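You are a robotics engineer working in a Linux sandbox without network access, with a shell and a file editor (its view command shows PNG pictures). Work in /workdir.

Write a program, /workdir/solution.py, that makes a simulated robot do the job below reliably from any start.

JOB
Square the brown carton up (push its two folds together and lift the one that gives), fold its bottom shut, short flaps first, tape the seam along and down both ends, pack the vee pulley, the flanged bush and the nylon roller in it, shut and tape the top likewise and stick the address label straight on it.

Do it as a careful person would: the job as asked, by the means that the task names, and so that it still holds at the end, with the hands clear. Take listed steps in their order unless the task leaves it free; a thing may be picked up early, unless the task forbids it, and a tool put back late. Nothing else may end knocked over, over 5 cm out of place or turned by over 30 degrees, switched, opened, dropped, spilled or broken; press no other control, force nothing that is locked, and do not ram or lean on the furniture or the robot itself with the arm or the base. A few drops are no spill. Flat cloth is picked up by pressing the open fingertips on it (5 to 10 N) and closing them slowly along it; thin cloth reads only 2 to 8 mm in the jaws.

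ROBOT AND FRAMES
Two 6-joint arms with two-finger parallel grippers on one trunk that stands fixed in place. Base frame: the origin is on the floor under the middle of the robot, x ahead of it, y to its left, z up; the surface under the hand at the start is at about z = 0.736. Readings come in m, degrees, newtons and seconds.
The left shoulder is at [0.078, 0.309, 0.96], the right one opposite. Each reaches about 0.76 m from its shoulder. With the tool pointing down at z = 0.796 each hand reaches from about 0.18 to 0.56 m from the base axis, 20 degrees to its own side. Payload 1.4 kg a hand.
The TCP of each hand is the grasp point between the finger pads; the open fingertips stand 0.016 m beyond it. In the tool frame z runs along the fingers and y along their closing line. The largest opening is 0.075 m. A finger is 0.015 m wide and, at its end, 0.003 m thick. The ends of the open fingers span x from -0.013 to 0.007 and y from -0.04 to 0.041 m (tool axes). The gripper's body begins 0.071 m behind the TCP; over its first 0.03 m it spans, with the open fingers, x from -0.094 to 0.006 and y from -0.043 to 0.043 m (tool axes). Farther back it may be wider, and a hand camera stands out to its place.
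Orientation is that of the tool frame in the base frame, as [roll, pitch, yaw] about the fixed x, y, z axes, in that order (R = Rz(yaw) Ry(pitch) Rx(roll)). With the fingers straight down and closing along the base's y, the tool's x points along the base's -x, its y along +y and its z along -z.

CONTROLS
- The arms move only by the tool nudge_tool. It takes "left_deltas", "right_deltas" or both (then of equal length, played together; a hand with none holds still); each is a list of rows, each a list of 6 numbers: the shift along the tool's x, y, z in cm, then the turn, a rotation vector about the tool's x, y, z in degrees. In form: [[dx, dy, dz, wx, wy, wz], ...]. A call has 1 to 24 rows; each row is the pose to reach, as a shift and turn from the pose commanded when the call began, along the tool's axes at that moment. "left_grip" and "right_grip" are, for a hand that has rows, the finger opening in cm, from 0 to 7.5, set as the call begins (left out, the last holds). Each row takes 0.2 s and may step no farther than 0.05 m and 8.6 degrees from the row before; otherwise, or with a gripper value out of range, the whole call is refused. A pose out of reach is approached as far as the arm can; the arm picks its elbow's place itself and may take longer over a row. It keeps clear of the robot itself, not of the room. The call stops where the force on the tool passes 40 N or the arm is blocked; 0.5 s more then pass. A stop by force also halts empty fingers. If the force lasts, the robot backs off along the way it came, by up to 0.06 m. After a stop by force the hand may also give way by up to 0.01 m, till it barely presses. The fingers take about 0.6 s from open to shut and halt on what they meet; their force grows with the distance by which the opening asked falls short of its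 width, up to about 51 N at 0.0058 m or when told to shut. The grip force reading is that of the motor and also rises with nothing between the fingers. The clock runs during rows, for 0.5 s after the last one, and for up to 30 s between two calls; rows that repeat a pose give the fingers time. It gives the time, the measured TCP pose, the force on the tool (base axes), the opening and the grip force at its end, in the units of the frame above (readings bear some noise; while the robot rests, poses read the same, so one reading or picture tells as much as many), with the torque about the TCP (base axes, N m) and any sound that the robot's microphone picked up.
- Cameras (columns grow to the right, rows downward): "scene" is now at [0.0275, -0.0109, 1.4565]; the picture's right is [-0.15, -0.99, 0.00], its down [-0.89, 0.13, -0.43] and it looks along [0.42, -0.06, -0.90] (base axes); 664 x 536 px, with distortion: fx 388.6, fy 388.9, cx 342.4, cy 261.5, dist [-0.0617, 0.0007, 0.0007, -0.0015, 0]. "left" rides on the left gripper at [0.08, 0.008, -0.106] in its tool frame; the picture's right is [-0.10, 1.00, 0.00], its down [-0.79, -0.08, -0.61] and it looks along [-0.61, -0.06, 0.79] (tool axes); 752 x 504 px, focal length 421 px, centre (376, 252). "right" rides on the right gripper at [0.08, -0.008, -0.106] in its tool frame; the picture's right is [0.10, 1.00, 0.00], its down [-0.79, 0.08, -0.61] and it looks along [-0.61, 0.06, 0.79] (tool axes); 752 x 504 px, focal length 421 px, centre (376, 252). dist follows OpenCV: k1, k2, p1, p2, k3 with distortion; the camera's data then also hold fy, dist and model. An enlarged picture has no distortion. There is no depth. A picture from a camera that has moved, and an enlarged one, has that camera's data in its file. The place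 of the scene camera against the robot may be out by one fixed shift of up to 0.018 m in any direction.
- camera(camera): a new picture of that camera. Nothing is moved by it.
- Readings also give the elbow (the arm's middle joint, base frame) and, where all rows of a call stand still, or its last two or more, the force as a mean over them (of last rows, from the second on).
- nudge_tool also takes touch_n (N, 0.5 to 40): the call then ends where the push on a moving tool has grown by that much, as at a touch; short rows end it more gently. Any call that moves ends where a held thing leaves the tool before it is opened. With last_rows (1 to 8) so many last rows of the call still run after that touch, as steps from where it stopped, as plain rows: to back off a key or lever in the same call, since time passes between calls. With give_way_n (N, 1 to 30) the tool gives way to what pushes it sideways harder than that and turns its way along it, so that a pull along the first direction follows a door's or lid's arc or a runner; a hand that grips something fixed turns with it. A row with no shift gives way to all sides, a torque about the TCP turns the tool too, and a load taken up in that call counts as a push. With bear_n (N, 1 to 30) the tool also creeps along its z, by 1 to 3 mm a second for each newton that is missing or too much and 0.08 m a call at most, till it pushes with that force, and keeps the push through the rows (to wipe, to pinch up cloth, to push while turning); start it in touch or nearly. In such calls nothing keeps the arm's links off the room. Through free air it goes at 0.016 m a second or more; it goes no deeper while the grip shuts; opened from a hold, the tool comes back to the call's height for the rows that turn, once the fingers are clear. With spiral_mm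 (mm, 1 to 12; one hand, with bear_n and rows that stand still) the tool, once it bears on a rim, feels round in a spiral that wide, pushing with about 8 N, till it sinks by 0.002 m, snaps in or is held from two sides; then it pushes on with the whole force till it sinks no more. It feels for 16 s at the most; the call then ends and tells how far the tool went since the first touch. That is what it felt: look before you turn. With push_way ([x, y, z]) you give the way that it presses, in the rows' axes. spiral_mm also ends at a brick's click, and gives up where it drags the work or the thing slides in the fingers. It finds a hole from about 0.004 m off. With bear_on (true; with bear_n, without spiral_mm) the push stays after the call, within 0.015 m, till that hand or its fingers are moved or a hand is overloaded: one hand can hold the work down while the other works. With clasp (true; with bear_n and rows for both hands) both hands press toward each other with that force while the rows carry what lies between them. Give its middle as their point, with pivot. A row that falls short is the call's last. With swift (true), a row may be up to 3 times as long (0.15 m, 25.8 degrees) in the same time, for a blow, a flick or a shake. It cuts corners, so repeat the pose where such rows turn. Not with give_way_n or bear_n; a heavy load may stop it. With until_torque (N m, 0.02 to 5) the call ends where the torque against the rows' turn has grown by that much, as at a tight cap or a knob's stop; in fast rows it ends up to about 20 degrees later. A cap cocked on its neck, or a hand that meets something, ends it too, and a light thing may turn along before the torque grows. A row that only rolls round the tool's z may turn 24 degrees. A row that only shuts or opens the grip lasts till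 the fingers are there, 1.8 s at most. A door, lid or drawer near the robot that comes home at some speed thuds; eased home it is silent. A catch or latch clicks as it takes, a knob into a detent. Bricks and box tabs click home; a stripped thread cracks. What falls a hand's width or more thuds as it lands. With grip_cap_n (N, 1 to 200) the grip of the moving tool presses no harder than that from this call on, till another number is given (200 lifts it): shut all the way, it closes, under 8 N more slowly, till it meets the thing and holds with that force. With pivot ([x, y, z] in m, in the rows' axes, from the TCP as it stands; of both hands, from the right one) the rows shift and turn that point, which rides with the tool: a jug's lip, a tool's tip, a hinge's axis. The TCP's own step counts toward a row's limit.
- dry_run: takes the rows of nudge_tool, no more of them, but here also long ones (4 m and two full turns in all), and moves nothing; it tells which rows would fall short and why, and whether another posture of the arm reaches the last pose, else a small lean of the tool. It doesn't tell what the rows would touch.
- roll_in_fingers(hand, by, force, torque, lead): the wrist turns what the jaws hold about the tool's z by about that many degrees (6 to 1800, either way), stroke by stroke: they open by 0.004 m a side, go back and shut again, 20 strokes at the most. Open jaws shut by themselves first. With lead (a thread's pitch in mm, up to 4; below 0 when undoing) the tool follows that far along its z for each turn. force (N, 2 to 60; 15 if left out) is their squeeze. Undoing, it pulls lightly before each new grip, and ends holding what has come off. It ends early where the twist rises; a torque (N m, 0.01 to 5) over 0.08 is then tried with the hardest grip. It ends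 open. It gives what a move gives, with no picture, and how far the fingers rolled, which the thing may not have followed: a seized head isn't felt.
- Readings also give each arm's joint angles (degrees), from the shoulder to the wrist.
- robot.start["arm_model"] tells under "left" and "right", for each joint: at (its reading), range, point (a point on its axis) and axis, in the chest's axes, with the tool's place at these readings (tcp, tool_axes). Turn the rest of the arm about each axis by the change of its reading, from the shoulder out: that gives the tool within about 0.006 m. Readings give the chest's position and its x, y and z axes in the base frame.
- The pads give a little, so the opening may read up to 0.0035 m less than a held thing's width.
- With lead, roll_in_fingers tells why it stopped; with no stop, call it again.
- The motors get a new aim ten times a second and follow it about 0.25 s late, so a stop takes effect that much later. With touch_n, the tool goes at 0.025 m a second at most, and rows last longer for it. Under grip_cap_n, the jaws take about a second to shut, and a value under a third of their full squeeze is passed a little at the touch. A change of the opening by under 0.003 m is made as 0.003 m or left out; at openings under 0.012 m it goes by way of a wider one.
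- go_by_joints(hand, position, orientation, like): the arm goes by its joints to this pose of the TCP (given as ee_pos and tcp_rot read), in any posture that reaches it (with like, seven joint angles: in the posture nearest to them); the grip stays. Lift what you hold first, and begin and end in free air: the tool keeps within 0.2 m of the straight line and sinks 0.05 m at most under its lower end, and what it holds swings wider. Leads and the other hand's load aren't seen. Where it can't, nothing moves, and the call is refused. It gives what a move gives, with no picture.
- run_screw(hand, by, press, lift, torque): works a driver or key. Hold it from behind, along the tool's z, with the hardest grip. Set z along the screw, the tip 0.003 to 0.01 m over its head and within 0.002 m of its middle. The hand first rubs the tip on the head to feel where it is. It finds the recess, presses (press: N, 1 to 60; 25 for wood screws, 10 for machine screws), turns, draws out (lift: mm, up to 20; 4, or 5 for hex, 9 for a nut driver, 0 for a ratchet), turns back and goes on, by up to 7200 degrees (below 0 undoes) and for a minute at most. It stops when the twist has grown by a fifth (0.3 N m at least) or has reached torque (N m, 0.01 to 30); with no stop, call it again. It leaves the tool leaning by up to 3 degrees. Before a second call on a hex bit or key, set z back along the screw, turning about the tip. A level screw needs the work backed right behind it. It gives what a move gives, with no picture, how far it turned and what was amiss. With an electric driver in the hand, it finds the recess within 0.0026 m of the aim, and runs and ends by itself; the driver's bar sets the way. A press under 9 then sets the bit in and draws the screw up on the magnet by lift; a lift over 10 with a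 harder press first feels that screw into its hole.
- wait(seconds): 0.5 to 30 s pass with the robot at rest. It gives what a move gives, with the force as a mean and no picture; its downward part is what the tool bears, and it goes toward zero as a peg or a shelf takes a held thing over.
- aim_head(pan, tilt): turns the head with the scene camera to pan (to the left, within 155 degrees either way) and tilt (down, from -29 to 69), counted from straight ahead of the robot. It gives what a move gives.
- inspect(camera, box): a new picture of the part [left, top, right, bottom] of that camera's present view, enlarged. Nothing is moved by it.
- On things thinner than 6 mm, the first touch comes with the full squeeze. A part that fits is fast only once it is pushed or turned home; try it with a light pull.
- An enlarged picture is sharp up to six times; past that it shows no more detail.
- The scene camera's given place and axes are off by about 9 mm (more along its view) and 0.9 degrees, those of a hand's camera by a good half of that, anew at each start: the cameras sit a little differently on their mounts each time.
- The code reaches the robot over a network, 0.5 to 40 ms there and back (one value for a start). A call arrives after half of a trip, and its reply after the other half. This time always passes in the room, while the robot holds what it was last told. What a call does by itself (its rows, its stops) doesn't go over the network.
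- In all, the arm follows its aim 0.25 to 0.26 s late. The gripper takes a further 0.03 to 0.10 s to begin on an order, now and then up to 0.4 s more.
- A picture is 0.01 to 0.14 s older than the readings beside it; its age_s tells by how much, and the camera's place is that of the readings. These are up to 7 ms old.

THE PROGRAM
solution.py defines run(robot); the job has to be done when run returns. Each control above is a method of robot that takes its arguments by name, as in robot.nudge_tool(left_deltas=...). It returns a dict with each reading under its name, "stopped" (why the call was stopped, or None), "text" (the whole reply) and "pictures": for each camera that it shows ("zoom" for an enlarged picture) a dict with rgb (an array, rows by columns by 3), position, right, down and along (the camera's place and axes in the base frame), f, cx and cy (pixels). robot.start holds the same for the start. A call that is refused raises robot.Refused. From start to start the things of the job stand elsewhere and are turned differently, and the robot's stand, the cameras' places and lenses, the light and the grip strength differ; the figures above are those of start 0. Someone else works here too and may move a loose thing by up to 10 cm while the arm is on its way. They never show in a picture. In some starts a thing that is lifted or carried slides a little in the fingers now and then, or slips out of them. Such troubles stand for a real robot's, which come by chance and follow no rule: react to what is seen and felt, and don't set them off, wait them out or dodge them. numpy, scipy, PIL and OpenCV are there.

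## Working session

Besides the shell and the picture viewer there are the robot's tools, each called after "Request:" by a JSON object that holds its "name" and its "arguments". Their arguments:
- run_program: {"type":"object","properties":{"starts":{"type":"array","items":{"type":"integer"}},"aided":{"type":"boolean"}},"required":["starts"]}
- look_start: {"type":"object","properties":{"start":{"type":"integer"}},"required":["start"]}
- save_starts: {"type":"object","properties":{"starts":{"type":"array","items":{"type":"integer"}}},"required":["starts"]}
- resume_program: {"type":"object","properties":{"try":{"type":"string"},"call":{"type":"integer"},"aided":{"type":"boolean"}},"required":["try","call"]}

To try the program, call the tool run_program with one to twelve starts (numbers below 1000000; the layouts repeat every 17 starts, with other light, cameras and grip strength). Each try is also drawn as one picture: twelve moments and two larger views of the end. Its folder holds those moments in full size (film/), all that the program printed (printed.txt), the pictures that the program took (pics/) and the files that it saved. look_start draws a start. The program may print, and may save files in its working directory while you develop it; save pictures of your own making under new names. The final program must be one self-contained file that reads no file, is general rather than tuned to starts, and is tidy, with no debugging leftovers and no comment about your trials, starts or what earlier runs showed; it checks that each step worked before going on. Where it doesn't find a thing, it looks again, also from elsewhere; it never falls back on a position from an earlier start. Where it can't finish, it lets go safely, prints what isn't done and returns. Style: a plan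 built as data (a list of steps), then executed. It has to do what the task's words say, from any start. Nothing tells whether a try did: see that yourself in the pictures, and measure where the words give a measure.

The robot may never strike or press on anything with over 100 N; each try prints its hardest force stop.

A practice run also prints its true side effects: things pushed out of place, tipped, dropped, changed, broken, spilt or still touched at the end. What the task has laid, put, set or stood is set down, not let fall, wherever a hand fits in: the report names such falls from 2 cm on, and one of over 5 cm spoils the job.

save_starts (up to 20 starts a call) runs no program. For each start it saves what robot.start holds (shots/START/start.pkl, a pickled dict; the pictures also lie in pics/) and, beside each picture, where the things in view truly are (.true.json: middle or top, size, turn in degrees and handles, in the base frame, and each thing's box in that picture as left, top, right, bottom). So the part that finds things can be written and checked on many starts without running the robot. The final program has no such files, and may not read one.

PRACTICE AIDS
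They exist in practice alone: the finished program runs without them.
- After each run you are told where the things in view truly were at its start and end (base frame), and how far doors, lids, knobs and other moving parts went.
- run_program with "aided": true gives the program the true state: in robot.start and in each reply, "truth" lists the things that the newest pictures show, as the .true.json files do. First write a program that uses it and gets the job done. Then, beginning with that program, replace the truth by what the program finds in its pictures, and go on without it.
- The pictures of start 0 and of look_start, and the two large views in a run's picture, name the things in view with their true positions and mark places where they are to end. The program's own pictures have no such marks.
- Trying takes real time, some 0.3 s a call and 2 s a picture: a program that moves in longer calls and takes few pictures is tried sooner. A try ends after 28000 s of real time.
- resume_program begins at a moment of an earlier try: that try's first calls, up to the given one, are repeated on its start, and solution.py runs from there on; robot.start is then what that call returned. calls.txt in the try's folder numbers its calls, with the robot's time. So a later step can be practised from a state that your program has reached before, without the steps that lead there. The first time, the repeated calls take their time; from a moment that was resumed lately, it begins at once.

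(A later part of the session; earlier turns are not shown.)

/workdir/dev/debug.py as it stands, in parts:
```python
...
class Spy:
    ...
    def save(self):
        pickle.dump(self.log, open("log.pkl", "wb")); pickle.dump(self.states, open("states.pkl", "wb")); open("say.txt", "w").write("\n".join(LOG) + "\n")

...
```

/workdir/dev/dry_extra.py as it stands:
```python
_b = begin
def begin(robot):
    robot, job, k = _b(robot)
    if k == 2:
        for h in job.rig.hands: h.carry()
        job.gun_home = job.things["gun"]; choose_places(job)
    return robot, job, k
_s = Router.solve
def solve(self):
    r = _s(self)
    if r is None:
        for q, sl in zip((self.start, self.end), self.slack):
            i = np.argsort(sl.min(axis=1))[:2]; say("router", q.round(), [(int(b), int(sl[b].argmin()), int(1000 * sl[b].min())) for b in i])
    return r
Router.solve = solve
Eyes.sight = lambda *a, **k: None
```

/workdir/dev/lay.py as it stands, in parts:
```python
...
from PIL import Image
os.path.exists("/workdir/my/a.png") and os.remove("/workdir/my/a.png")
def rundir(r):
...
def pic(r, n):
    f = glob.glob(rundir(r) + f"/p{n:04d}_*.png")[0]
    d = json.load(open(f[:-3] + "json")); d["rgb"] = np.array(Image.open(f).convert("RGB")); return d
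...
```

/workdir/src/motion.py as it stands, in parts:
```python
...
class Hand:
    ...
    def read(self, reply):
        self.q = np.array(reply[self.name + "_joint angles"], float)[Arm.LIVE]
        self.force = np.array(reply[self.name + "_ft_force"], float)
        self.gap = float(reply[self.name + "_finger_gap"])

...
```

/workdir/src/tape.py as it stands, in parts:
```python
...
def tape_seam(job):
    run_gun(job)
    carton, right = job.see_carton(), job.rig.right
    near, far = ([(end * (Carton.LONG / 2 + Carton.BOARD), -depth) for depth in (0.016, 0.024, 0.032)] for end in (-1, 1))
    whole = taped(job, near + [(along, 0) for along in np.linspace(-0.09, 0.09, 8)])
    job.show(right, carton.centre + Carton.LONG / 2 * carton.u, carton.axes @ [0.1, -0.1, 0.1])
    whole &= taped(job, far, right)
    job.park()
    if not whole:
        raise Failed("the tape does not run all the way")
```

Request:
{"name": "resume_program", "arguments": {"try": "068_start10", "call": 501, "aided": true}}

```text
start 10: the program ran to its end; ended at 1142 s after 62 calls; force stops 0; side effects: none; picture: runs/077_start10/film.png
truly, at the start (base frame, m): brown carton middle [0.444, -0.143, 0.751], turned -64.0 degrees; vee pulley middle [0.631, -0.001, 0.763], turned 40.0 degrees; brown carton inside top [0.406, -0.161, 0.827], turned -64.0 degrees; flanged bush middle [0.31, 0.046, 0.764], turned 29.0 degrees; nylon roller middle [0.485, 0.077, 0.765], turned -112.0 degrees; address label middle [0.642, 0.157, 0.824], turned -117.0 degrees; brown carton left bottom flap middle [0.356, -0.151, 0.757], turned to 0.0 degrees (shut 90.0, open 0.0); brown carton front bottom flap middle [0.366, -0.18, 0.751], turned to 0.0 degrees (shut 90.0,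 open 0.0); brown carton left wall middle [0.431, -0.115, 0.757], turned to 2.0 degrees (shut 90.0, open 0.0); brown carton back bottom flap middle [0.431, -0.315, 0.76], turned to 0.0 degrees (shut 90.0, open 0.0); brown carton back wall middle [0.509, -0.277, 0.76], turned to 178.0 degrees (shut 90.0, open 0.0); top nut middle [0.416, 0.556, 0.756], turned 91.0 degrees; brown carton left top flap middle [0.505, -0.079, 0.757], turned to 0.0 degrees (shut 90.0, open 0.0); brown carton front top flap middle [0.521, -0.105, 0.751], turned to 0.0 degrees (shut 90.0, open 0.0); die spring middle [0.522, 0.518, 0.774], turned -89.0 degrees; brown carton back top flap middle [0.587, -0.24, 0.76], turned to 0.0 degrees (shut 90.0, open 0.0)
truly, at the end (base frame, m): brown carton middle [0.397, -0.119, 0.799], turned 141.0 degrees; address label middle [0.642, 0.157, 0.824], turned -117.0 degrees; top nut middle [0.416, 0.556, 0.756], turned 91.0 degrees; die spring middle [0.522, 0.518, 0.774], turned -89.0 degrees; red tape gun middle [0.484, -0.494, 0.778], turned 46.0 degrees; backing plate middle [0.509, 0.638, 0.759], turned -92.0 degrees; headed punch middle [0.611, 0.586, 0.786], turned -89.0 degrees; strip guide middle [0.388, 0.71, 0.754], turned -83.0 degrees; headed punch middle [0.609, 0.636, 0.786], turned -89.0 degrees; punch block middle [0.61, 0.611, 0.763], turned -89.0 degrees
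truly, parts that move: brown carton left bottom flap turns from 90 (shut) to 0 (open) degrees: 0 at the start, 0 to 89.7 on the way, 89.7 at the end; brown carton front bottom flap turns from 90 (shut) to 0 (open) degrees: 0 at the start, 0 to 0 on the way, 0 at the end; brown carton left wall turns from 90 (shut) to 0 (open) degrees: 2 at the start, 2 to 88.9 on the way, 88.8 at the end; brown carton back bottom flap turns from 90 (shut) to 0 (open) degrees: 0 at the start, 0 to 90 on the way, 90 at the end; brown carton back wall turns from 90 (shut) to 0 (open) degrees: 178 at the start, 91.1 to 178 on the way, 91.2 at the end; brown carton left top flap turns from 90 (shut) to 0 (open) degrees: 0 at the start, 0 to 90 on the way, 90 at the end; brown carton front top flap turns from 90 (shut) to 0 (open) degrees: 0 at the start, 0 to 90.3 on the way, 90.3 at the end; brown carton back top flap turns from 90 (shut) to 0 (open) degrees: 0 at the start, 0 to 90.3 on the way, 90.3 at the end
```

```bash
cd /workdir; cut -c1-150 runs/077_start10/say.txt | sed 's/\[ 0.44.*//' | tail -n +9
cat > dev/tapes.py <<'EOF'
#!/usr/bin/env python3
"""tapes.py RUN ... -> my/a.png: unfolded seams"""
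import sys, glob, os, numpy as np
from PIL import Image, ImageDraw
fs = [f for n in sys.argv[1:] for f in sorted(glob.glob(f"/workdir/runs/{int(n):03d}_start*/tape*.png"))]
W = Image.new("RGB", (164 * min(10, len(fs)), 444 * ((len(fs) + 9) // 10)))
for j, f in enumerate(fs):
    im = Image.fromarray((255 * (np.array(Image.open(f)) / 255) ** 0.7).astype(np.uint8)); ImageDraw.Draw(im).text((2, 200), f.split("/")[-2].replace("start", "") + "\n" + f[-8:-4], fill="black")
    W.paste(im, (j % 10 * 164, j // 10 * 444))
W.save("/workdir/my/a.png")
EOF
cat dev/sum.sh
```

```text
521 gun taken gap 21.8 roller [ 367 -173  -56] true [ 351 -305 -199] F [ 1.  0. -7.] 
524 gun ready gap 21.8 roller [147   1 -42] true [141   2 -36] F [ 4.  2. -5.] 
528 drift seen [144   0 -42] FK [147   0 -43] true [141   2 -36] [0.84 0.73 0.93]
529 ! nudge_tool stopped=None {'heard': 'rip, rip'}
530 ! nudge_tool stopped=None {'heard': 'rip, rip'}
530 gun far end gap 21.8 roller [32 -8  7] true [ 25 -10  13] F [1. 0. 2.] 
535 drift seen [ 25 -11   9] FK [32 -8  7] true [ 25 -10  13] [0.87 0.72 0.9 ]
536 ! nudge_tool stopped=None {'heard': 'rip, rip, rip'}
537 ! nudge_tool stopped=None {'heard': 'rip, rip, rip'}
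538 gun seam gap 21.8 roller [-132    7  -17] true [-133   -7  -15] F [ 1.  1. -3.] 
540 drift seen [-131   -7  -15] FK [-131    7  -17] true [-133   -7  -15] [0.94 0.71 0.95]
541 ! nudge_tool stopped=None {'heard': 'rip, rip, snap, rip'}
541 gun near end gap 21.8 roller [-113   17  -54] true [-121    7  -48] F [-6.  1. -3.] 
542 gun cut gap 21.8 roller [-113   17  -57] true [-121    7  -53] F [-5.  1. -4.] 
543 ! nudge_tool stopped=None {'heard': 'snap'}
543 gun cut gap 21.8 roller [-113   15  -56] true [-121    5  -52] F [-6.  2. -4.] 
550 gun laid gap 21.8 roller [ 366 -183  -62] true [ 355 -294 -206] F [-1. -1.  1.] 
555 see carton a=0.97 s=0.98 [ 0.434 -0.063  0.802] az=-39 nz=0 th=92 [90 90 90 90]
557 tape [0.4  0.38 0.37 0.18 0.27 0.33 0.36 0.39 0.41 0.39 0.39]
560 tape [0.59 0.59 0.61]
561 == 22 put the tape gun back t=1139
#!/bin/bash
# sum.sh FIRST [LAST]: failures and last step of runs
for n in $(seq $1 ${2:-$1}); do for d in /workdir/runs/$(printf %03d $n)_start*; do echo "## $(basename $d): $(grep '==' $d/say.txt | tail -1)"
awk '/==/{s=$3} /FAILED/ || (/ ! / && !/heard.: .(rip|snap)/){print " #" s " " $0}' $d/say.txt | cut -c1-${W:-170} | head -${N:-8}; done; done
```

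```bash
cd /workdir; python3 - <<'EOF'
exec(open('dev/lay.py').read())
a=pic('77',528)['rgb'][0:400,70:600]
save(cv2.resize(a,None,fx=2.6,fy=2.6,interpolation=cv2.INTER_CUBIC))
EOF
```

```text
(no output)
```

View /workdir/my/a.png

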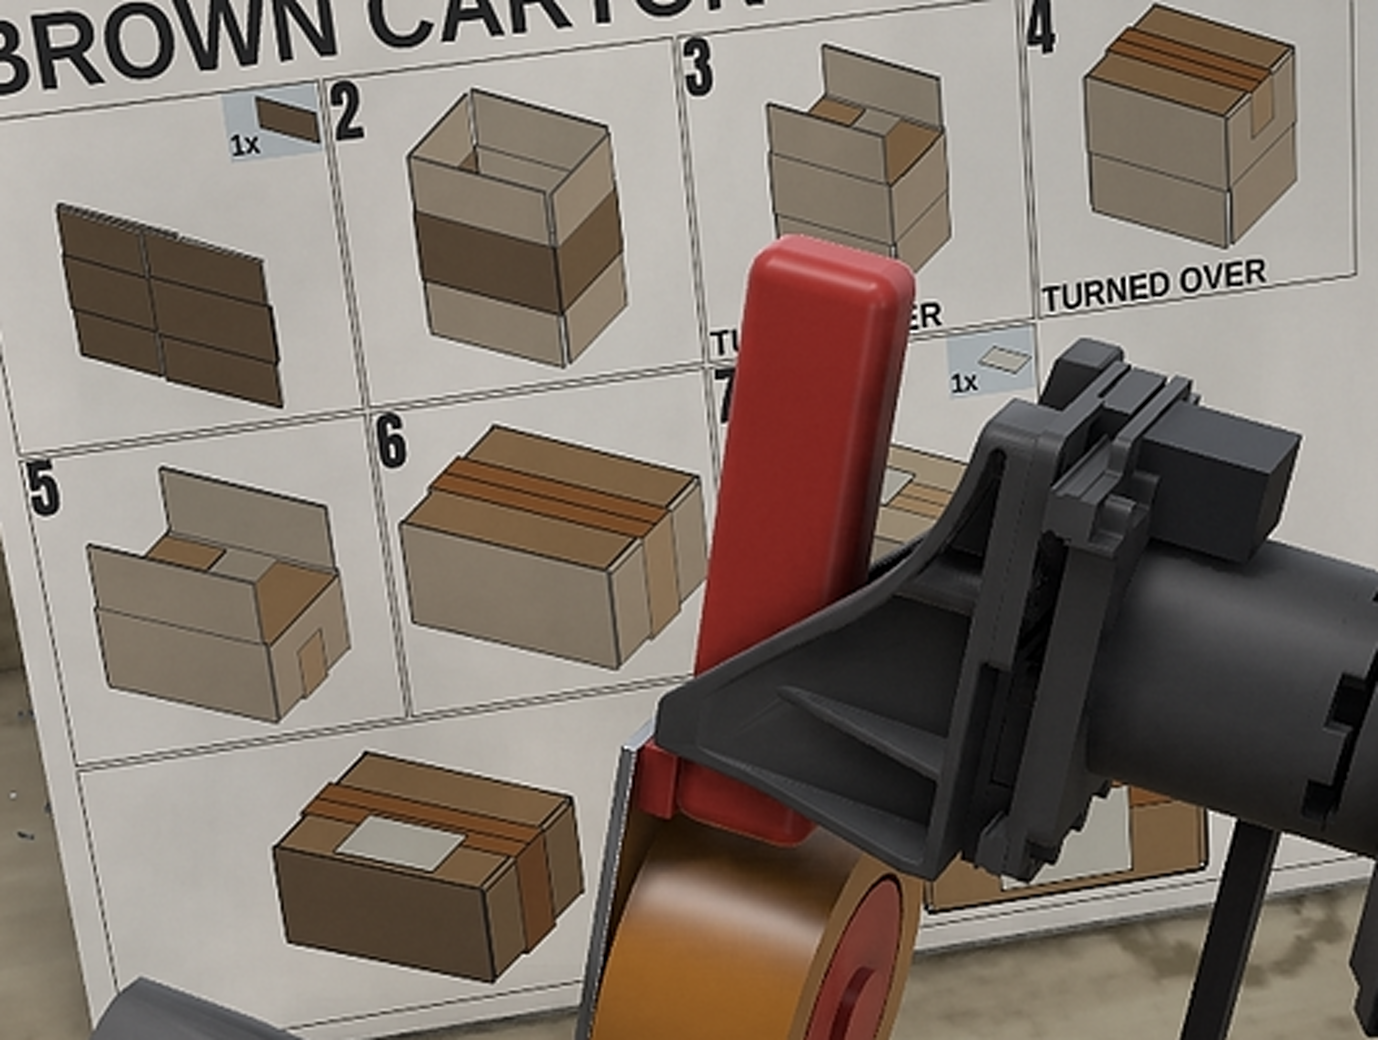

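```bash
cd /workdir; sed -i 's/for depth in (0.016, 0.024, 0.032)\]/for depth in (0.016, 0.031, 0.046)]/' src/tape.py; python3 dev/dry.py 68_7:2 2>&1 | tail -5; python3 dev/build.py
```

```text
  File "src", line 2263, in run
  File "src", line 2250, in attempt
  File "src", line 1893, in tape_seam
  File "src", line 1856, in run_gun
TypeError: 'NoneType' object is not subscriptable
```

```bash
cd /workdir; cat dev/dry.py dev/dry_extra.py
```

```text
#!/usr/bin/env python3
"""dry.py RUN_START:STEP ... : kinematic stand-in from that step on"""
exec(open("/workdir/dev/lay.py").read())
DRY = True
os.makedirs("/tmp/dry", exist_ok=True); os.chdir("/tmp/dry")
D0 = pickle.load(open("/workdir/shots/6/start.pkl", "rb")); JOBS = []
class Fake:
    class Refused(Exception): pass
    start = {k: v for k, v in D0.items() if k != "truth"}; t = 0; close = 1
    def __getattr__(self, name):
        def call(**kw):
            job = JOBS[-1]; rig = job.rig; o = {k: v for k, v in self.start.items() if k in STD}; o.update(stopped=None, pictures={})
            if name == "nudge_tool": self.t += 0.5 + 0.2 * max(len(kw.get(h + "_deltas", [])) for h in ("left", "right"))
            if name == "wait": self.t += kw["seconds"]
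            o["clock"] = self.t; rig.heard = "snap"; fr = [f.function for f in __import__("inspect").stack(0)]
            for h in rig.hands:
                if h.opening > 0: h.fake = h.opening
                elif h.name + "_grip" in kw:
                    near = min((np.linalg.norm(h.place() - t.foot), t.width) for t in [t for t in job.things.values() if isinstance(t, Part)] + [PARTS["vee pulley"]])
                    h.fake = 0.022 if "take_gun" in fr else near[1] if "pick" in fr else 0.002
                o[h.name + "_joint angles"] = np.insert(h.aim, 2, 0); o[h.name + "_finger_gap"] = getattr(h, "fake", OPEN)
            d = rig.between(rig.left.aim, rig.right.aim)
            if d < 0.019: say("ARMS CLOSE", mm(d), fr[3:6])
            return o
        return call
def begin(robot):
    robot = Spy(robot); JOBS.append(state(*ARG)); return robot, JOBS[-1], ARG[1]
Job.see_carton = lambda self, *g, **k: self.carton
Job.see_gun = lambda self, *a, **k: self.things["gun"]
Job.see_label = lambda self, *a, **k: self.things["label"]
Job.see_part = lambda self, name, *a, **k: self.things[name]
find_flat_carton = lambda job: job.carton
Eyes.sight = lambda *a, **k: None
check_label = check_label_held = taped = lambda *a: True
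PLAN.pop()
st = gun_note = part_note = lambda *a, **k: None
if os.path.exists("/workdir/dev/dry_extra.py"): exec(open("/workdir/dev/dry_extra.py").read())
for a in [a for a in sys.argv[1:] if ":" in a]:
    ARG = a.split(":")[0], int(a.split(":")[1]); LOG.clear(); t = time.time(); f = Fake(); run(f)
    print(a, f"sim {f.t:.0f} cpu {time.time() - t:.0f}", " | ".join(l.split(" ", 1)[1] if "==" not in l else "#" + l.split()[2] for l in LOG if "gap 0" not in l and "touch" not in l and "seated" not in l))
_b = begin
def begin(robot):
    robot, job, k = _b(robot)
    if k == 2:
        for h in job.rig.hands: h.carry()
        job.gun_home = job.things["gun"]; choose_places(job)
    return robot, job, k
_s = Router.solve
def solve(self):
    r = _s(self)
    if r is None:
        for q, sl in zip((self.start, self.end), self.slack):
            i = np.argsort(sl.min(axis=1))[:2]; say("router", q.round(), [(int(b), int(sl[b].argmin()), int(1000 * sl[b].min())) for b in i])
    return r
Router.solve = solve
Eyes.sight = lambda *a, **k: None
```

```bash
cd /workdir && ls dev src && wc -l src/*.py solution.py && cat dev/build.py && cat dev/sum.sh && grep -n "RESUME" solution.py | head
```

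```text
dev:
aid.py
build.py
cam.py
debug.py
descents.py
devtools.py
dry.py
dry_extra.py
ed.py
fake.py
flaps.py
grain.py
gun.py
kin.py
lay.py
mk.py
model.py
motion.py
off.py
old
pack.py
say.sh
space.py
sum.sh
t_a.py
t_look.py
t_open.py
t_place.py
t_tape.py
t_tips.py
tapes.py
tile.py
turnover.py
x6.py

src:
cam.py
eyes.py
flaps.py
flat.py
job.py
kin.py
label.py
motion.py
pack.py
plan.py
survey.py
tape.py
things.py
turn.py
   124 src/cam.py
   168 src/eyes.py
   182 src/flaps.py
   173 src/flat.py
   142 src/job.py
   392 src/kin.py
    99 src/label.py
   219 src/motion.py
   122 src/pack.py
    59 src/plan.py
   106 src/survey.py
   194 src/tape.py
   183 src/things.py
    84 src/turn.py
  2442 solution.py
  4689 total
#!/usr/bin/env python3
"""build.py [final] [RUN_START:STEP] [NAME=VALUE ...] [+extra]  -> solution.py"""
import sys, pickle, glob, re, os
ORDER = "kin motion cam eyes things job survey flat flaps tape turn pack label plan".split()
def source(final=False):
    src = "\n\n".join(open(f"/workdir/src/{f}.py").read() for f in ORDER if os.path.exists(f"/workdir/src/{f}.py"))
    if final:
        return "".join(l.replace("  #F", "") for l in src.splitlines(True) if not l.rstrip().endswith("#D"))
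    src = "".join(l for l in src.splitlines(True) if not l.rstrip().endswith("#F"))
    return src + "\n\n" + open("/workdir/dev/debug.py").read()
if __name__ == "__main__":
    src = source("final" in sys.argv)
    for a in sys.argv[1:]:
        if "=" in a: src += a + "\n"
        elif a[0] == "+": src += open(f"/workdir/dev/{a[1:]}.py").read()
        elif ":" in a:
            r, k = a.split(":"); n, _, s = r.partition("_")
            run = sorted(glob.glob(f"/workdir/runs/{int(n):03d}_start{s or '*'}"))[0]
            call, state = pickle.load(open(run + "/states.pkl", "rb"))[int(k)]
            src += f'RESUME = {k}, {call}, "{state.hex()}"\n'
            print("resume", os.path.basename(run), "call", call)
    open("/workdir/solution.py", "w").write(src)
    exec(compile(src, "solution.py", "exec"), {})
#!/bin/bash
# sum.sh FIRST [LAST]: failures and last step of runs
for n in $(seq $1 ${2:-$1}); do for d in /workdir/runs/$(printf %03d $n)_start*; do echo "## $(basename $d): $(grep '==' $d/say.txt | tail -1)"
awk '/==/{s=$3} /FAILED/ || (/ ! / && !/heard.: .(rip|snap)/){print " #" s " " $0}' $d/say.txt | cut -c1-${W:-170} | head -${N:-8}; done; done
2340:    if "RESUME" not in globals():
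2342:    robot = Spy(robot, RESUME[1]); job = thaw(pickle.loads(bytes.fromhex(RESUME[2])), {})
2346:    return robot, job, RESUME[0]
```

Request:
{"name": "run_program", "arguments": {"starts": [13,14,15,16], "aided": true}}

```text
start 13: the program ran to its end; ended at 770 s after 390 calls; force stops 0; side effects: none; picture: runs/078_start13/film.png
truly, at the start (base frame, m): brown carton middle [0.385, -0.176, 0.742], turned -78.0 degrees; vee pulley middle [0.522, 0.014, 0.754], turned -162.0 degrees; brown carton inside top [0.344, -0.185, 0.819], turned -78.0 degrees; flanged bush middle [0.355, 0.097, 0.755], turned 72.0 degrees; nylon roller middle [0.602, 0.048, 0.756], turned -131.0 degrees; address label middle [0.466, 0.186, 0.815], turned -70.0 degrees; brown carton back wall middle [0.418, -0.322, 0.751], turned to 178.0 degrees (shut 90.0, open 0.0); brown carton left wall middle [0.379, -0.146, 0.748], turned to 2.0 degrees (shut 90.0, open 0.0); brown carton front bottom flap middle [0.301, -0.194, 0.742], turned to 0.0 degrees (shut 90.0, open 0.0); brown carton left bottom flap middle [0.298, -0.164, 0.748], turned to 0.0 degrees (shut 90.0, open 0.0); brown carton back bottom flap middle [0.333, -0.341, 0.751], turned to 0.0 degrees (shut 90.0, open 0.0); brown carton front top flap middle [0.47, -0.157, 0.742], turned to 0.0 degrees (shut 90.0, open 0.0); brown carton left top flap middle [0.459, -0.129, 0.748], turned to 0.0 degrees (shut 90.0, open 0.0); brown carton back top flap middle [0.502, -0.304, 0.751], turned to 0.0 degrees (shut 90.0, open 0.0); label feeder middle [0.497, 0.198, 0.778], turned -70.0 degrees; red tape gun middle [0.513, -0.578, 0.769], turned 17.0 degrees
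truly, at the end (base frame, m): brown carton middle [0.4, -0.145, 0.79], turned 166.0 degrees; vee pulley middle [0.372, 0.16, 0.754], turned -151.0 degrees; brown carton inside top [0.418, -0.07, 0.748], turned 166.0 degrees; flanged bush middle [0.372, 0.303, 0.755], turned 146.0 degrees; nylon roller middle [0.292, 0.16, 0.756], turned -177.0 degrees; address label middle [0.466, 0.186, 0.815], turned -70.0 degrees; red tape gun middle [0.447, -0.543, 0.769], turned 40.0 degrees; label feeder middle [0.497, 0.198, 0.778], turned -70.0 degrees; brown carton front top flap middle [0.4, -0.144, 0.876], turned to 1.4 degrees (shut 90.0, open 0.0)
truly, parts that move: brown carton back wall turns from 90 (shut) to 0 (open) degrees: 178 at the start, 46 to 178 on the way, 92.3 at the end; brown carton left wall turns from 90 (shut) to 0 (open) degrees: 2 at the start, 2 to 134 on the way, 87.7 at the end; brown carton front bottom flap turns from 90 (shut) to 0 (open) degrees: 0 at the start, -3.8 to 90.5 on the way, 90.4 at the end; brown carton left bottom flap turns from 90 (shut) to 0 (open) degrees: 0 at the start, -8.5 to 156.8 on the way, 91.7 at the end; brown carton back bottom flap turns from 90 (shut) to 0 (open) degrees: 0 at the start, -17.9 to 90.4 on the way, 90.4 at the end; brown carton front top flap turns from 90 (shut) to 0 (open) degrees: 0 at the start, -3 to 7.7 on the way, 1.4 at the end; brown carton left top flap turns from 90 (shut) to 0 (open) degrees: 0 at the start, -1.3 to 0 on the way, -0.7 at the end; brown carton back top flap turns from 90 (shut) to 0 (open) degrees: 0 at the start, -1 to 13.4 on the way, 1.5 at the end
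Could not tip the carton on its end: the carton has not tipped.

start 14: the program ran to its end; ended at 767 s after 390 calls; force stops 0; side effects: none; picture: runs/078_start14/film.png
truly, at the start (base frame, m): brown carton middle [0.435, -0.175, 0.739], turned -84.0 degrees; vee pulley middle [0.313, 0.13, 0.752], turned -100.0 degrees; brown carton inside top [0.393, -0.18, 0.816], turned -84.0 degrees; flanged bush middle [0.455, 0.051, 0.753], turned 112.0 degrees; nylon roller middle [0.555, -0.031, 0.754], turned 145.0 degrees; address label middle [0.486, 0.188, 0.813], turned -100.0 degrees; brown carton left bottom flap middle [0.349, -0.154, 0.746], turned to 0.0 degrees (shut 90.0, open 0.0); label feeder middle [0.519, 0.183, 0.775], turned -100.0 degrees; brown carton front bottom flap middle [0.349, -0.185, 0.739], turned to 0.0 degrees (shut 90.0, open 0.0); brown carton left wall middle [0.431, -0.146, 0.746], turned to 2.0 degrees (shut 90.0, open 0.0); brown carton back bottom flap middle [0.365, -0.334, 0.749], turned to 0.0 degrees (shut 90.0, open 0.0); brown carton back wall middle [0.45, -0.325, 0.749], turned to 178.0 degrees (shut 90.0, open 0.0); brown carton left top flap middle [0.513, -0.137, 0.746], turned to 0.0 degrees (shut 90.0, open 0.0); brown carton front top flap middle [0.52, -0.166, 0.739], turned to 0.0 degrees (shut 90.0, open 0.0); brown carton back top flap middle [0.536, -0.315, 0.749], turned to 0.0 degrees (shut 90.0, open 0.0); die spring middle [0.441, 0.486, 0.763], turned -84.0 degrees
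truly, at the end (base frame, m): brown carton middle [0.423, -0.147, 0.788], turned 161.0 degrees; vee pulley middle [0.4, 0.302, 0.752], turned -26.0 degrees; brown carton inside top [0.448, -0.074, 0.745], turned 161.0 degrees; flanged bush middle [0.318, 0.183, 0.753], turned 80.0 degrees; nylon roller middle [0.402, 0.201, 0.754], turned 164.0 degrees; address label middle [0.486, 0.188, 0.813], turned -100.0 degrees; red tape gun middle [0.474, -0.497, 0.767], turned 48.0 degrees; label feeder middle [0.519, 0.183, 0.775], turned -100.0 degrees; brown carton front top flap middle [0.424, -0.145, 0.874], turned to 2.9 degrees (shut 90.0, open 0.0)
truly, parts that move: brown carton left bottom flap turns from 90 (shut) to 0 (open) degrees: 0 at the start, -6.7 to 157.1 on the way, 94.3 at the end; brown carton front bottom flap turns from 90 (shut) to 0 (open) degrees: 0 at the start, -1.1 to 90.7 on the way, 90.5 at the end; brown carton left wall turns from 90 (shut) to 0 (open) degrees: 2 at the start, 2 to 135 on the way, 89.2 at the end; brown carton back bottom flap turns from 90 (shut) to 0 (open) degrees: 0 at the start, -18 to 90.6 on the way, 90.5 at the end; brown carton back wall turns from 90 (shut) to 0 (open) degrees: 178 at the start, 45 to 178 on the way, 90.8 at the end; brown carton left top flap turns from 90 (shut) to 0 (open) degrees: 0 at the start, -3 to 0 on the way, -0.5 at the end; brown carton front top flap turns from 90 (shut) to 0 (open) degrees: 0 at the start, -1.3 to 16 on the way, 2.9 at the end; brown carton back top flap turns from 90 (shut) to 0 (open) degrees: 0 at the start, -1.1 to 16.7 on the way, 3.7 at the end
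Could not tip the carton on its end: the carton has not tipped.

start 15: the program ran to its end; ended at 1076 s after 538 calls; force stops 0; side effects: none; picture: runs/078_start15/film.png
truly, at the start (base frame, m): brown carton middle [0.494, -0.17, 0.75], turned -57.0 degrees; vee pulley middle [0.344, -0.015, 0.763], turned 47.0 degrees; brown carton inside top [0.459, -0.193, 0.827], turned -57.0 degrees; flanged bush middle [0.392, 0.083, 0.764], turned 37.0 degrees; nylon roller middle [0.347, 0.16, 0.765], turned 145.0 degrees; address label middle [0.556, 0.063, 0.824], turned -102.0 degrees; brown carton left bottom flap middle [0.409, -0.189, 0.757], turned to 0.0 degrees (shut 90.0, open 0.0); top nut middle [0.378, 0.483, 0.756], turned 93.0 degrees; brown carton front bottom flap middle [0.422, -0.217, 0.75], turned to 0.0 degrees (shut 90.0, open 0.0); die spring middle [0.485, 0.448, 0.774], turned -87.0 degrees; brown carton left wall middle [0.478, -0.145, 0.757], turned to 2.0 degrees (shut 90.0, open 0.0); brown carton back bottom flap middle [0.504, -0.343, 0.76], turned to 0.0 degrees (shut 90.0, open 0.0); strip guide middle [0.347, 0.637, 0.754], turned -81.0 degrees; backing plate middle [0.47, 0.567, 0.759], turned -90.0 degrees; brown carton back wall middle [0.576, -0.296, 0.76], turned to 178.0 degrees (shut 90.0, open 0.0); brown carton left top flap middle [0.547, -0.1, 0.757], turned to 0.0 degrees (shut 90.0, open 0.0)
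truly, at the end (base frame, m): brown carton middle [0.352, -0.171, 0.799], turned 126.0 degrees; vee pulley middle [0.463, -0.169, 0.77], turned 32.0 degrees; flanged bush middle [0.426, -0.121, 0.767], turned 27.0 degrees; nylon roller middle [0.402, -0.083, 0.772], turned 105.0 degrees; address label middle [0.556, 0.063, 0.824], turned -102.0 degrees; red tape gun middle [0.461, -0.549, 0.778], turned 42.0 degrees; brown carton front top flap middle [0.36, -0.165, 0.884], turned to 15.6 degrees (shut 90.0, open 0.0); brown carton left top flap middle [0.453, -0.18, 0.846], turned to 84.6 degrees (shut 90.0, open 0.0); brown carton left wall middle [0.476, -0.21, 0.799], turned to 88.6 degrees (shut 90.0, open 0.0)
truly, parts that move: brown carton left bottom flap turns from 90 (shut) to 0 (open) degrees: 0 at the start, -6.8 to 157.7 on the way, 89.7 at the end; brown carton front bottom flap turns from 90 (shut) to 0 (open) degrees: 0 at the start, -1.8 to 90.5 on the way, 90 at the end; brown carton left wall turns from 90 (shut) to 0 (open) degrees: 2 at the start, 2 to 135 on the way, 88.6 at the end; brown carton back bottom flap turns from 90 (shut) to 0 (open) degrees: 0 at the start, -22 to 90.4 on the way, 90 at the end; brown carton back wall turns from 90 (shut) to 0 (open) degrees: 178 at the start, 45 to 178 on the way, 91.4 at the end; brown carton left top flap turns from 90 (shut) to 0 (open) degrees: 0 at the start, -1.1 to 139.8 on the way, 84.6 at the end; brown carton front top flap turns from 90 (shut) to 0 (open) degrees: 0 at the start, -6.8 to 32.5 on the way, 15.6 at the end; brown carton back top flap turns from 90 (shut) to 0 (open) degrees: 0 at the start, -14.4 to 8.8 on the way, -1.5 at the end
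Could not fold the top's first long flap: an arm fell short.

start 16: the program ran to its end; ended at 735 s after 362 calls; force stops 0; side effects: none; picture: runs/078_start16/film.png
truly, at the start (base frame, m): vee pulley middle [0.353, -0.112, 0.76], turned -144.0 degrees; brown carton inside top [0.488, -0.235, 0.824], turned -132.0 degrees; flanged bush middle [0.542, 0.141, 0.761], turned 5.0 degrees; nylon roller middle [0.394, 0.21, 0.762], turned 155.0 degrees; address label middle [0.629, 0.028, 0.821], turned -103.0 degrees; brown carton back bottom flap middle [0.355, -0.318, 0.757], turned to 0.0 degrees (shut 90.0, open 0.0); brown carton front bottom flap middle [0.455, -0.206, 0.748], turned to 0.0 degrees (shut 90.0, open 0.0); brown carton left bottom flap middle [0.478, -0.186, 0.754], turned to 0.0 degrees (shut 90.0, open 0.0); brown carton back wall middle [0.419, -0.375, 0.757], turned to 178.0 degrees (shut 90.0, open 0.0); brown carton left wall middle [0.539, -0.241, 0.754], turned to 2.0 degrees (shut 90.0, open 0.0); label feeder middle [0.662, 0.021, 0.783], turned -103.0 degrees; die spring middle [0.524, 0.406, 0.771], turned -91.0 degrees; brown carton back top flap middle [0.484, -0.433, 0.757], turned to 0.0 degrees (shut 90.0, open 0.0); top nut middle [0.42, 0.449, 0.753], turned 89.0 degrees; brown carton front top flap middle [0.584, -0.321, 0.748], turned to 0.0 degrees (shut 90.0, open 0.0); brown carton left top flap middle [0.601, -0.296, 0.754], turned to 0.0 degrees (shut 90.0, open 0.0)
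truly, at the end (base frame, m): brown carton middle [0.385, -0.15, 0.796], turned 166.0 degrees; vee pulley middle [0.476, 0.249, 0.76], turned -96.0 degrees; brown carton inside top [0.405, -0.075, 0.754], turned 166.0 degrees; flanged bush middle [0.542, 0.141, 0.761], turned 5.0 degrees; nylon roller middle [0.394, 0.21, 0.762], turned 155.0 degrees; address label middle [0.629, 0.028, 0.821], turned -103.0 degrees; red tape gun middle [0.411, -0.595, 0.775], turned 34.0 degrees; die spring middle [0.524, 0.406, 0.771], turned -91.0 degrees; brown carton front top flap middle [0.386, -0.148, 0.882], turned to 2.4 degrees (shut 90.0, open 0.0)
truly, parts that move: brown carton back bottom flap turns from 90 (shut) to 0 (open) degrees: 0 at the start, -17.5 to 90.5 on the way, 90.4 at the end; brown carton front bottom flap turns from 90 (shut) to 0 (open) degrees: 0 at the start, -3.9 to 90.5 on the way, 90.3 at the end; brown carton left bottom flap turns from 90 (shut) to 0 (open) degrees: 0 at the start, -9.9 to 158.1 on the way, 91.6 at the end; brown carton back wall turns from 90 (shut) to 0 (open) degrees: 178 at the start, 45 to 178 on the way, 92.4 at the end; brown carton left wall turns from 90 (shut) to 0 (open) degrees: 2 at the start, 2 to 135 on the way, 87.6 at the end; brown carton back top flap turns from 90 (shut) to 0 (open) degrees: 0 at the start, -0.9 to 13.8 on the way, 1.4 at the end; brown carton front top flap turns from 90 (shut) to 0 (open) degrees: 0 at the start, -1.5 to 15.5 on the way, 2.4 at the end; brown carton left top flap turns from 90 (shut) to 0 (open) degrees: 0 at the start, -1.2 to 0 on the way, -0.3 at the end
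Could not tip the carton on its end: the carton is not to be seen.
```

```bash
cd /workdir && N=14 dev/sum.sh 78 && cat src/turn.py
```

```text
## 078_start13: 345 == 12 tip the carton on its end t=680
 #8 233 ! nudge_tool stopped=stopped in row 15 (left hand): the held thing left the tool; the commanded pose is now the {}
 #8 239 ! nudge_tool stopped=stopped in row 15 (right hand): the held thing left the tool; the commanded pose is now th {}
 #12 362 FAILED the carton has not tipped <- tip_over
 #12 374 FAILED the carton has not tipped <- tip_over
 #12 386 FAILED the carton has not tipped <- tip_over
## 078_start14: 337 == 12 tip the carton on its end t=663
 #8 225 ! nudge_tool stopped=stopped in row 15 (left hand): the held thing left the tool; the commanded pose is now the {}
 #8 231 ! nudge_tool stopped=stopped in row 15 (right hand): the held thing left the tool; the commanded pose is now th {}
 #12 350 ! nudge_tool stopped=None {'heard': 'thud'}
 #12 354 FAILED the carton has not tipped <- tip_over
 #12 367 FAILED the carton has not tipped <- tip_over
 #12 386 FAILED the carton has not tipped <- tip_over
## 078_start15: 460 == 19 fold the top's first long flap t=930
 #8 217 ! nudge_tool stopped=stopped in row 17 (left hand): the held thing left the tool; the commanded pose is now the {}
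 #19 471 ! nudge_tool stopped=None {'left hand out of reach, approached as far as the arm can': "row 4 (row 4: the arm would meet the robot's body; short by 0.006 m and 7
 #19 473 FAILED an arm fell short <- crease_long follow play
 #19 499 ! nudge_tool stopped=None {'left hand out of reach, approached as far as the arm can': "row 2 (row 2: the arm would meet the robot's body; short by 0.005 m and 5
 #19 501 FAILED an arm fell short <- crease_long follow play
 #19 528 ! nudge_tool stopped=None {'left hand out of reach, approached as far as the arm can': "row 1 (row 1: the arm would meet the robot's body; short by 0.004 m and 5
 #19 530 FAILED an arm fell short <- crease_long follow play
## 078_start16: 317 == 12 tip the carton on its end t=644
 #8 206 ! nudge_tool stopped=stopped in row 17 (left hand): the held thing left the tool; the commanded pose is now the {}
 #12 323 ! nudge_tool stopped=None {'heard': 'thud'}
 #12 327 FAILED the carton has not tipped <- tip_over
 #12 339 FAILED the carton has not tipped <- tip_over
 #12 358 FAILED the carton is not to be seen <- tip_over clasp see_carton accept
# ---------------------------------------------------------------- moving the whole carton


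def seam_of(carton):
    """The azimuth along the carton's long walls, however it is rolled."""
    return azimuth(cross(carton.w, UP))


def carried(job, carton, place, seam, roll, share=1.0, clear=0.0):
    """The carton on its way to a place and heading, while it rolls away from the robot by so many degrees."""
    axes = turn(UP, share * wrap(seam - seam_of(carton))) @ turn(carton.w, share * roll) @ carton.axes
    return carton.but(centre=carton.centre + share * (place - carton.centre), axes=axes).resting(job.table + clear)


def clasp_ways(job, carton, place, seam, roll):
    """Ways for both hands to clasp the carton by its long walls, carry it and let it go."""
    spot = -0.012 * EZ - 0.025 * heading(seam_of(carton)) @ carton.axes if roll else 0.02 * UP @ carton.axes
    pitches, lift = ((20, 95), 0.025) if roll else ((65, 65), 0.012)

    def at(hand, share, clear, squeeze, out=0.0):
        moved, pitch = carried(job, carton, place, seam, roll, share, clear), np.interp(share, [0, 1], pitches)
        ahead, inward = heading(seam_of(moved)) * cos(pitch) - UP * sin(pitch), -hand.side * moved.w
        tool = frame(ahead * cos(38) + inward * sin(38), cross(moved.w, ahead))
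        return Goal(moved.centre + moved.axes @ spot - (Carton.SHORT / 2 + 0.003 + out) * inward, oriented(tool, 0.3), force=squeeze * inward)

    stages = [(0, 0, 0, 0.035), (0, 0, 0), (0, 0, 7)] + [(share, lift, 7) for share in np.linspace(0, 1, 5)]
    stages += [(1, -0.004, 7), (1, 0, 0), (1, 0.005, 0, 0.035)]
    slack = [15 if roll else 30] * 4 + [30] * 7
    return {h: job.rig.plan(h, [at(h, *stage) for stage in stages], job.room("carton"), gap=0, within=slack, margin=0.016) for h in job.rig.hands}


def clasp(job, place, seam, roll=0):
    rig, carton = job.rig, job.carton
    ways = clasp_ways(job, carton, place, seam, roll)
    job.approach(ways, 0)
    rig.follow(legs(ways, 1, 3), step=0.01)
    st(job, "clasped")  #D
    rig.follow(legs(ways, 3, 9), step=0.015, swing=4)
    st(job, "down", True)  #D
    rig.follow(legs(ways, 9), step=0.01)
    job.carton = carried(job, carton, place, seam, roll)
    job.park()
    job.see_carton(job.carton, carton)


def carton_ready(job):
    """Look at the carton and, if it has strayed, put it back at the work place."""
    goal = job.upright
    job.park()
    carton = job.see_carton()
    if np.linalg.norm((carton.centre - goal.centre)[:2]) > 0.025 or abs(wrap(seam_of(carton) - seam_of(goal))) > 9:
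        clasp(job, goal.centre, seam_of(goal))
    return job.carton


def turning_place(job):
    """A place and heading at which both hands have room to roll the carton."""
    def tried(place, seam):
        standing = carried(job, job.carton, place, seam, 0)
        feet = np.vstack(standing.hulls())
        if min(map(job.inset, feet)) < 0.005 or Obstacles(job.room("carton", sunk=1)).gaps(feet).min() < 0.025:
            raise Failed("no room")
        clasp_ways(job, standing, place, seam, 90)
        return place, seam

    shifts = sorted((np.array([x, y, 0]) for x in (0, 0.025, 0.05, -0.025) for y in (0, -0.03, 0.03, -0.06)), key=np.linalg.norm)
    return first_that_works(tried, [(job.upright.centre + shift, seam) for shift in shifts for seam in (-20, -8)], "there is no room to turn the carton")


def tip_over(job, facing):
    """Roll the carton a quarter turn, after which its taped end faces sideways (0) or down (-1)."""
    job.park()
    carton = job.carton
    if job.see_carton(carton, carried(job, carton, carton.centre, seam_of(carton), 90)).n[2] > facing + 0.5:
        end = (job.upright.centre, seam_of(job.upright)) if facing else turning_place(job)
        try:
            clasp_ways(job, job.carton, *end, 90)
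        except Failed:
            clasp(job, *turning_place(job))
        clasp(job, *end, 90)
    if job.carton.n[2] > facing + 0.5:
        raise Failed("the carton has not tipped")
    if facing:
        job.carton = job.carton.other_end()
```

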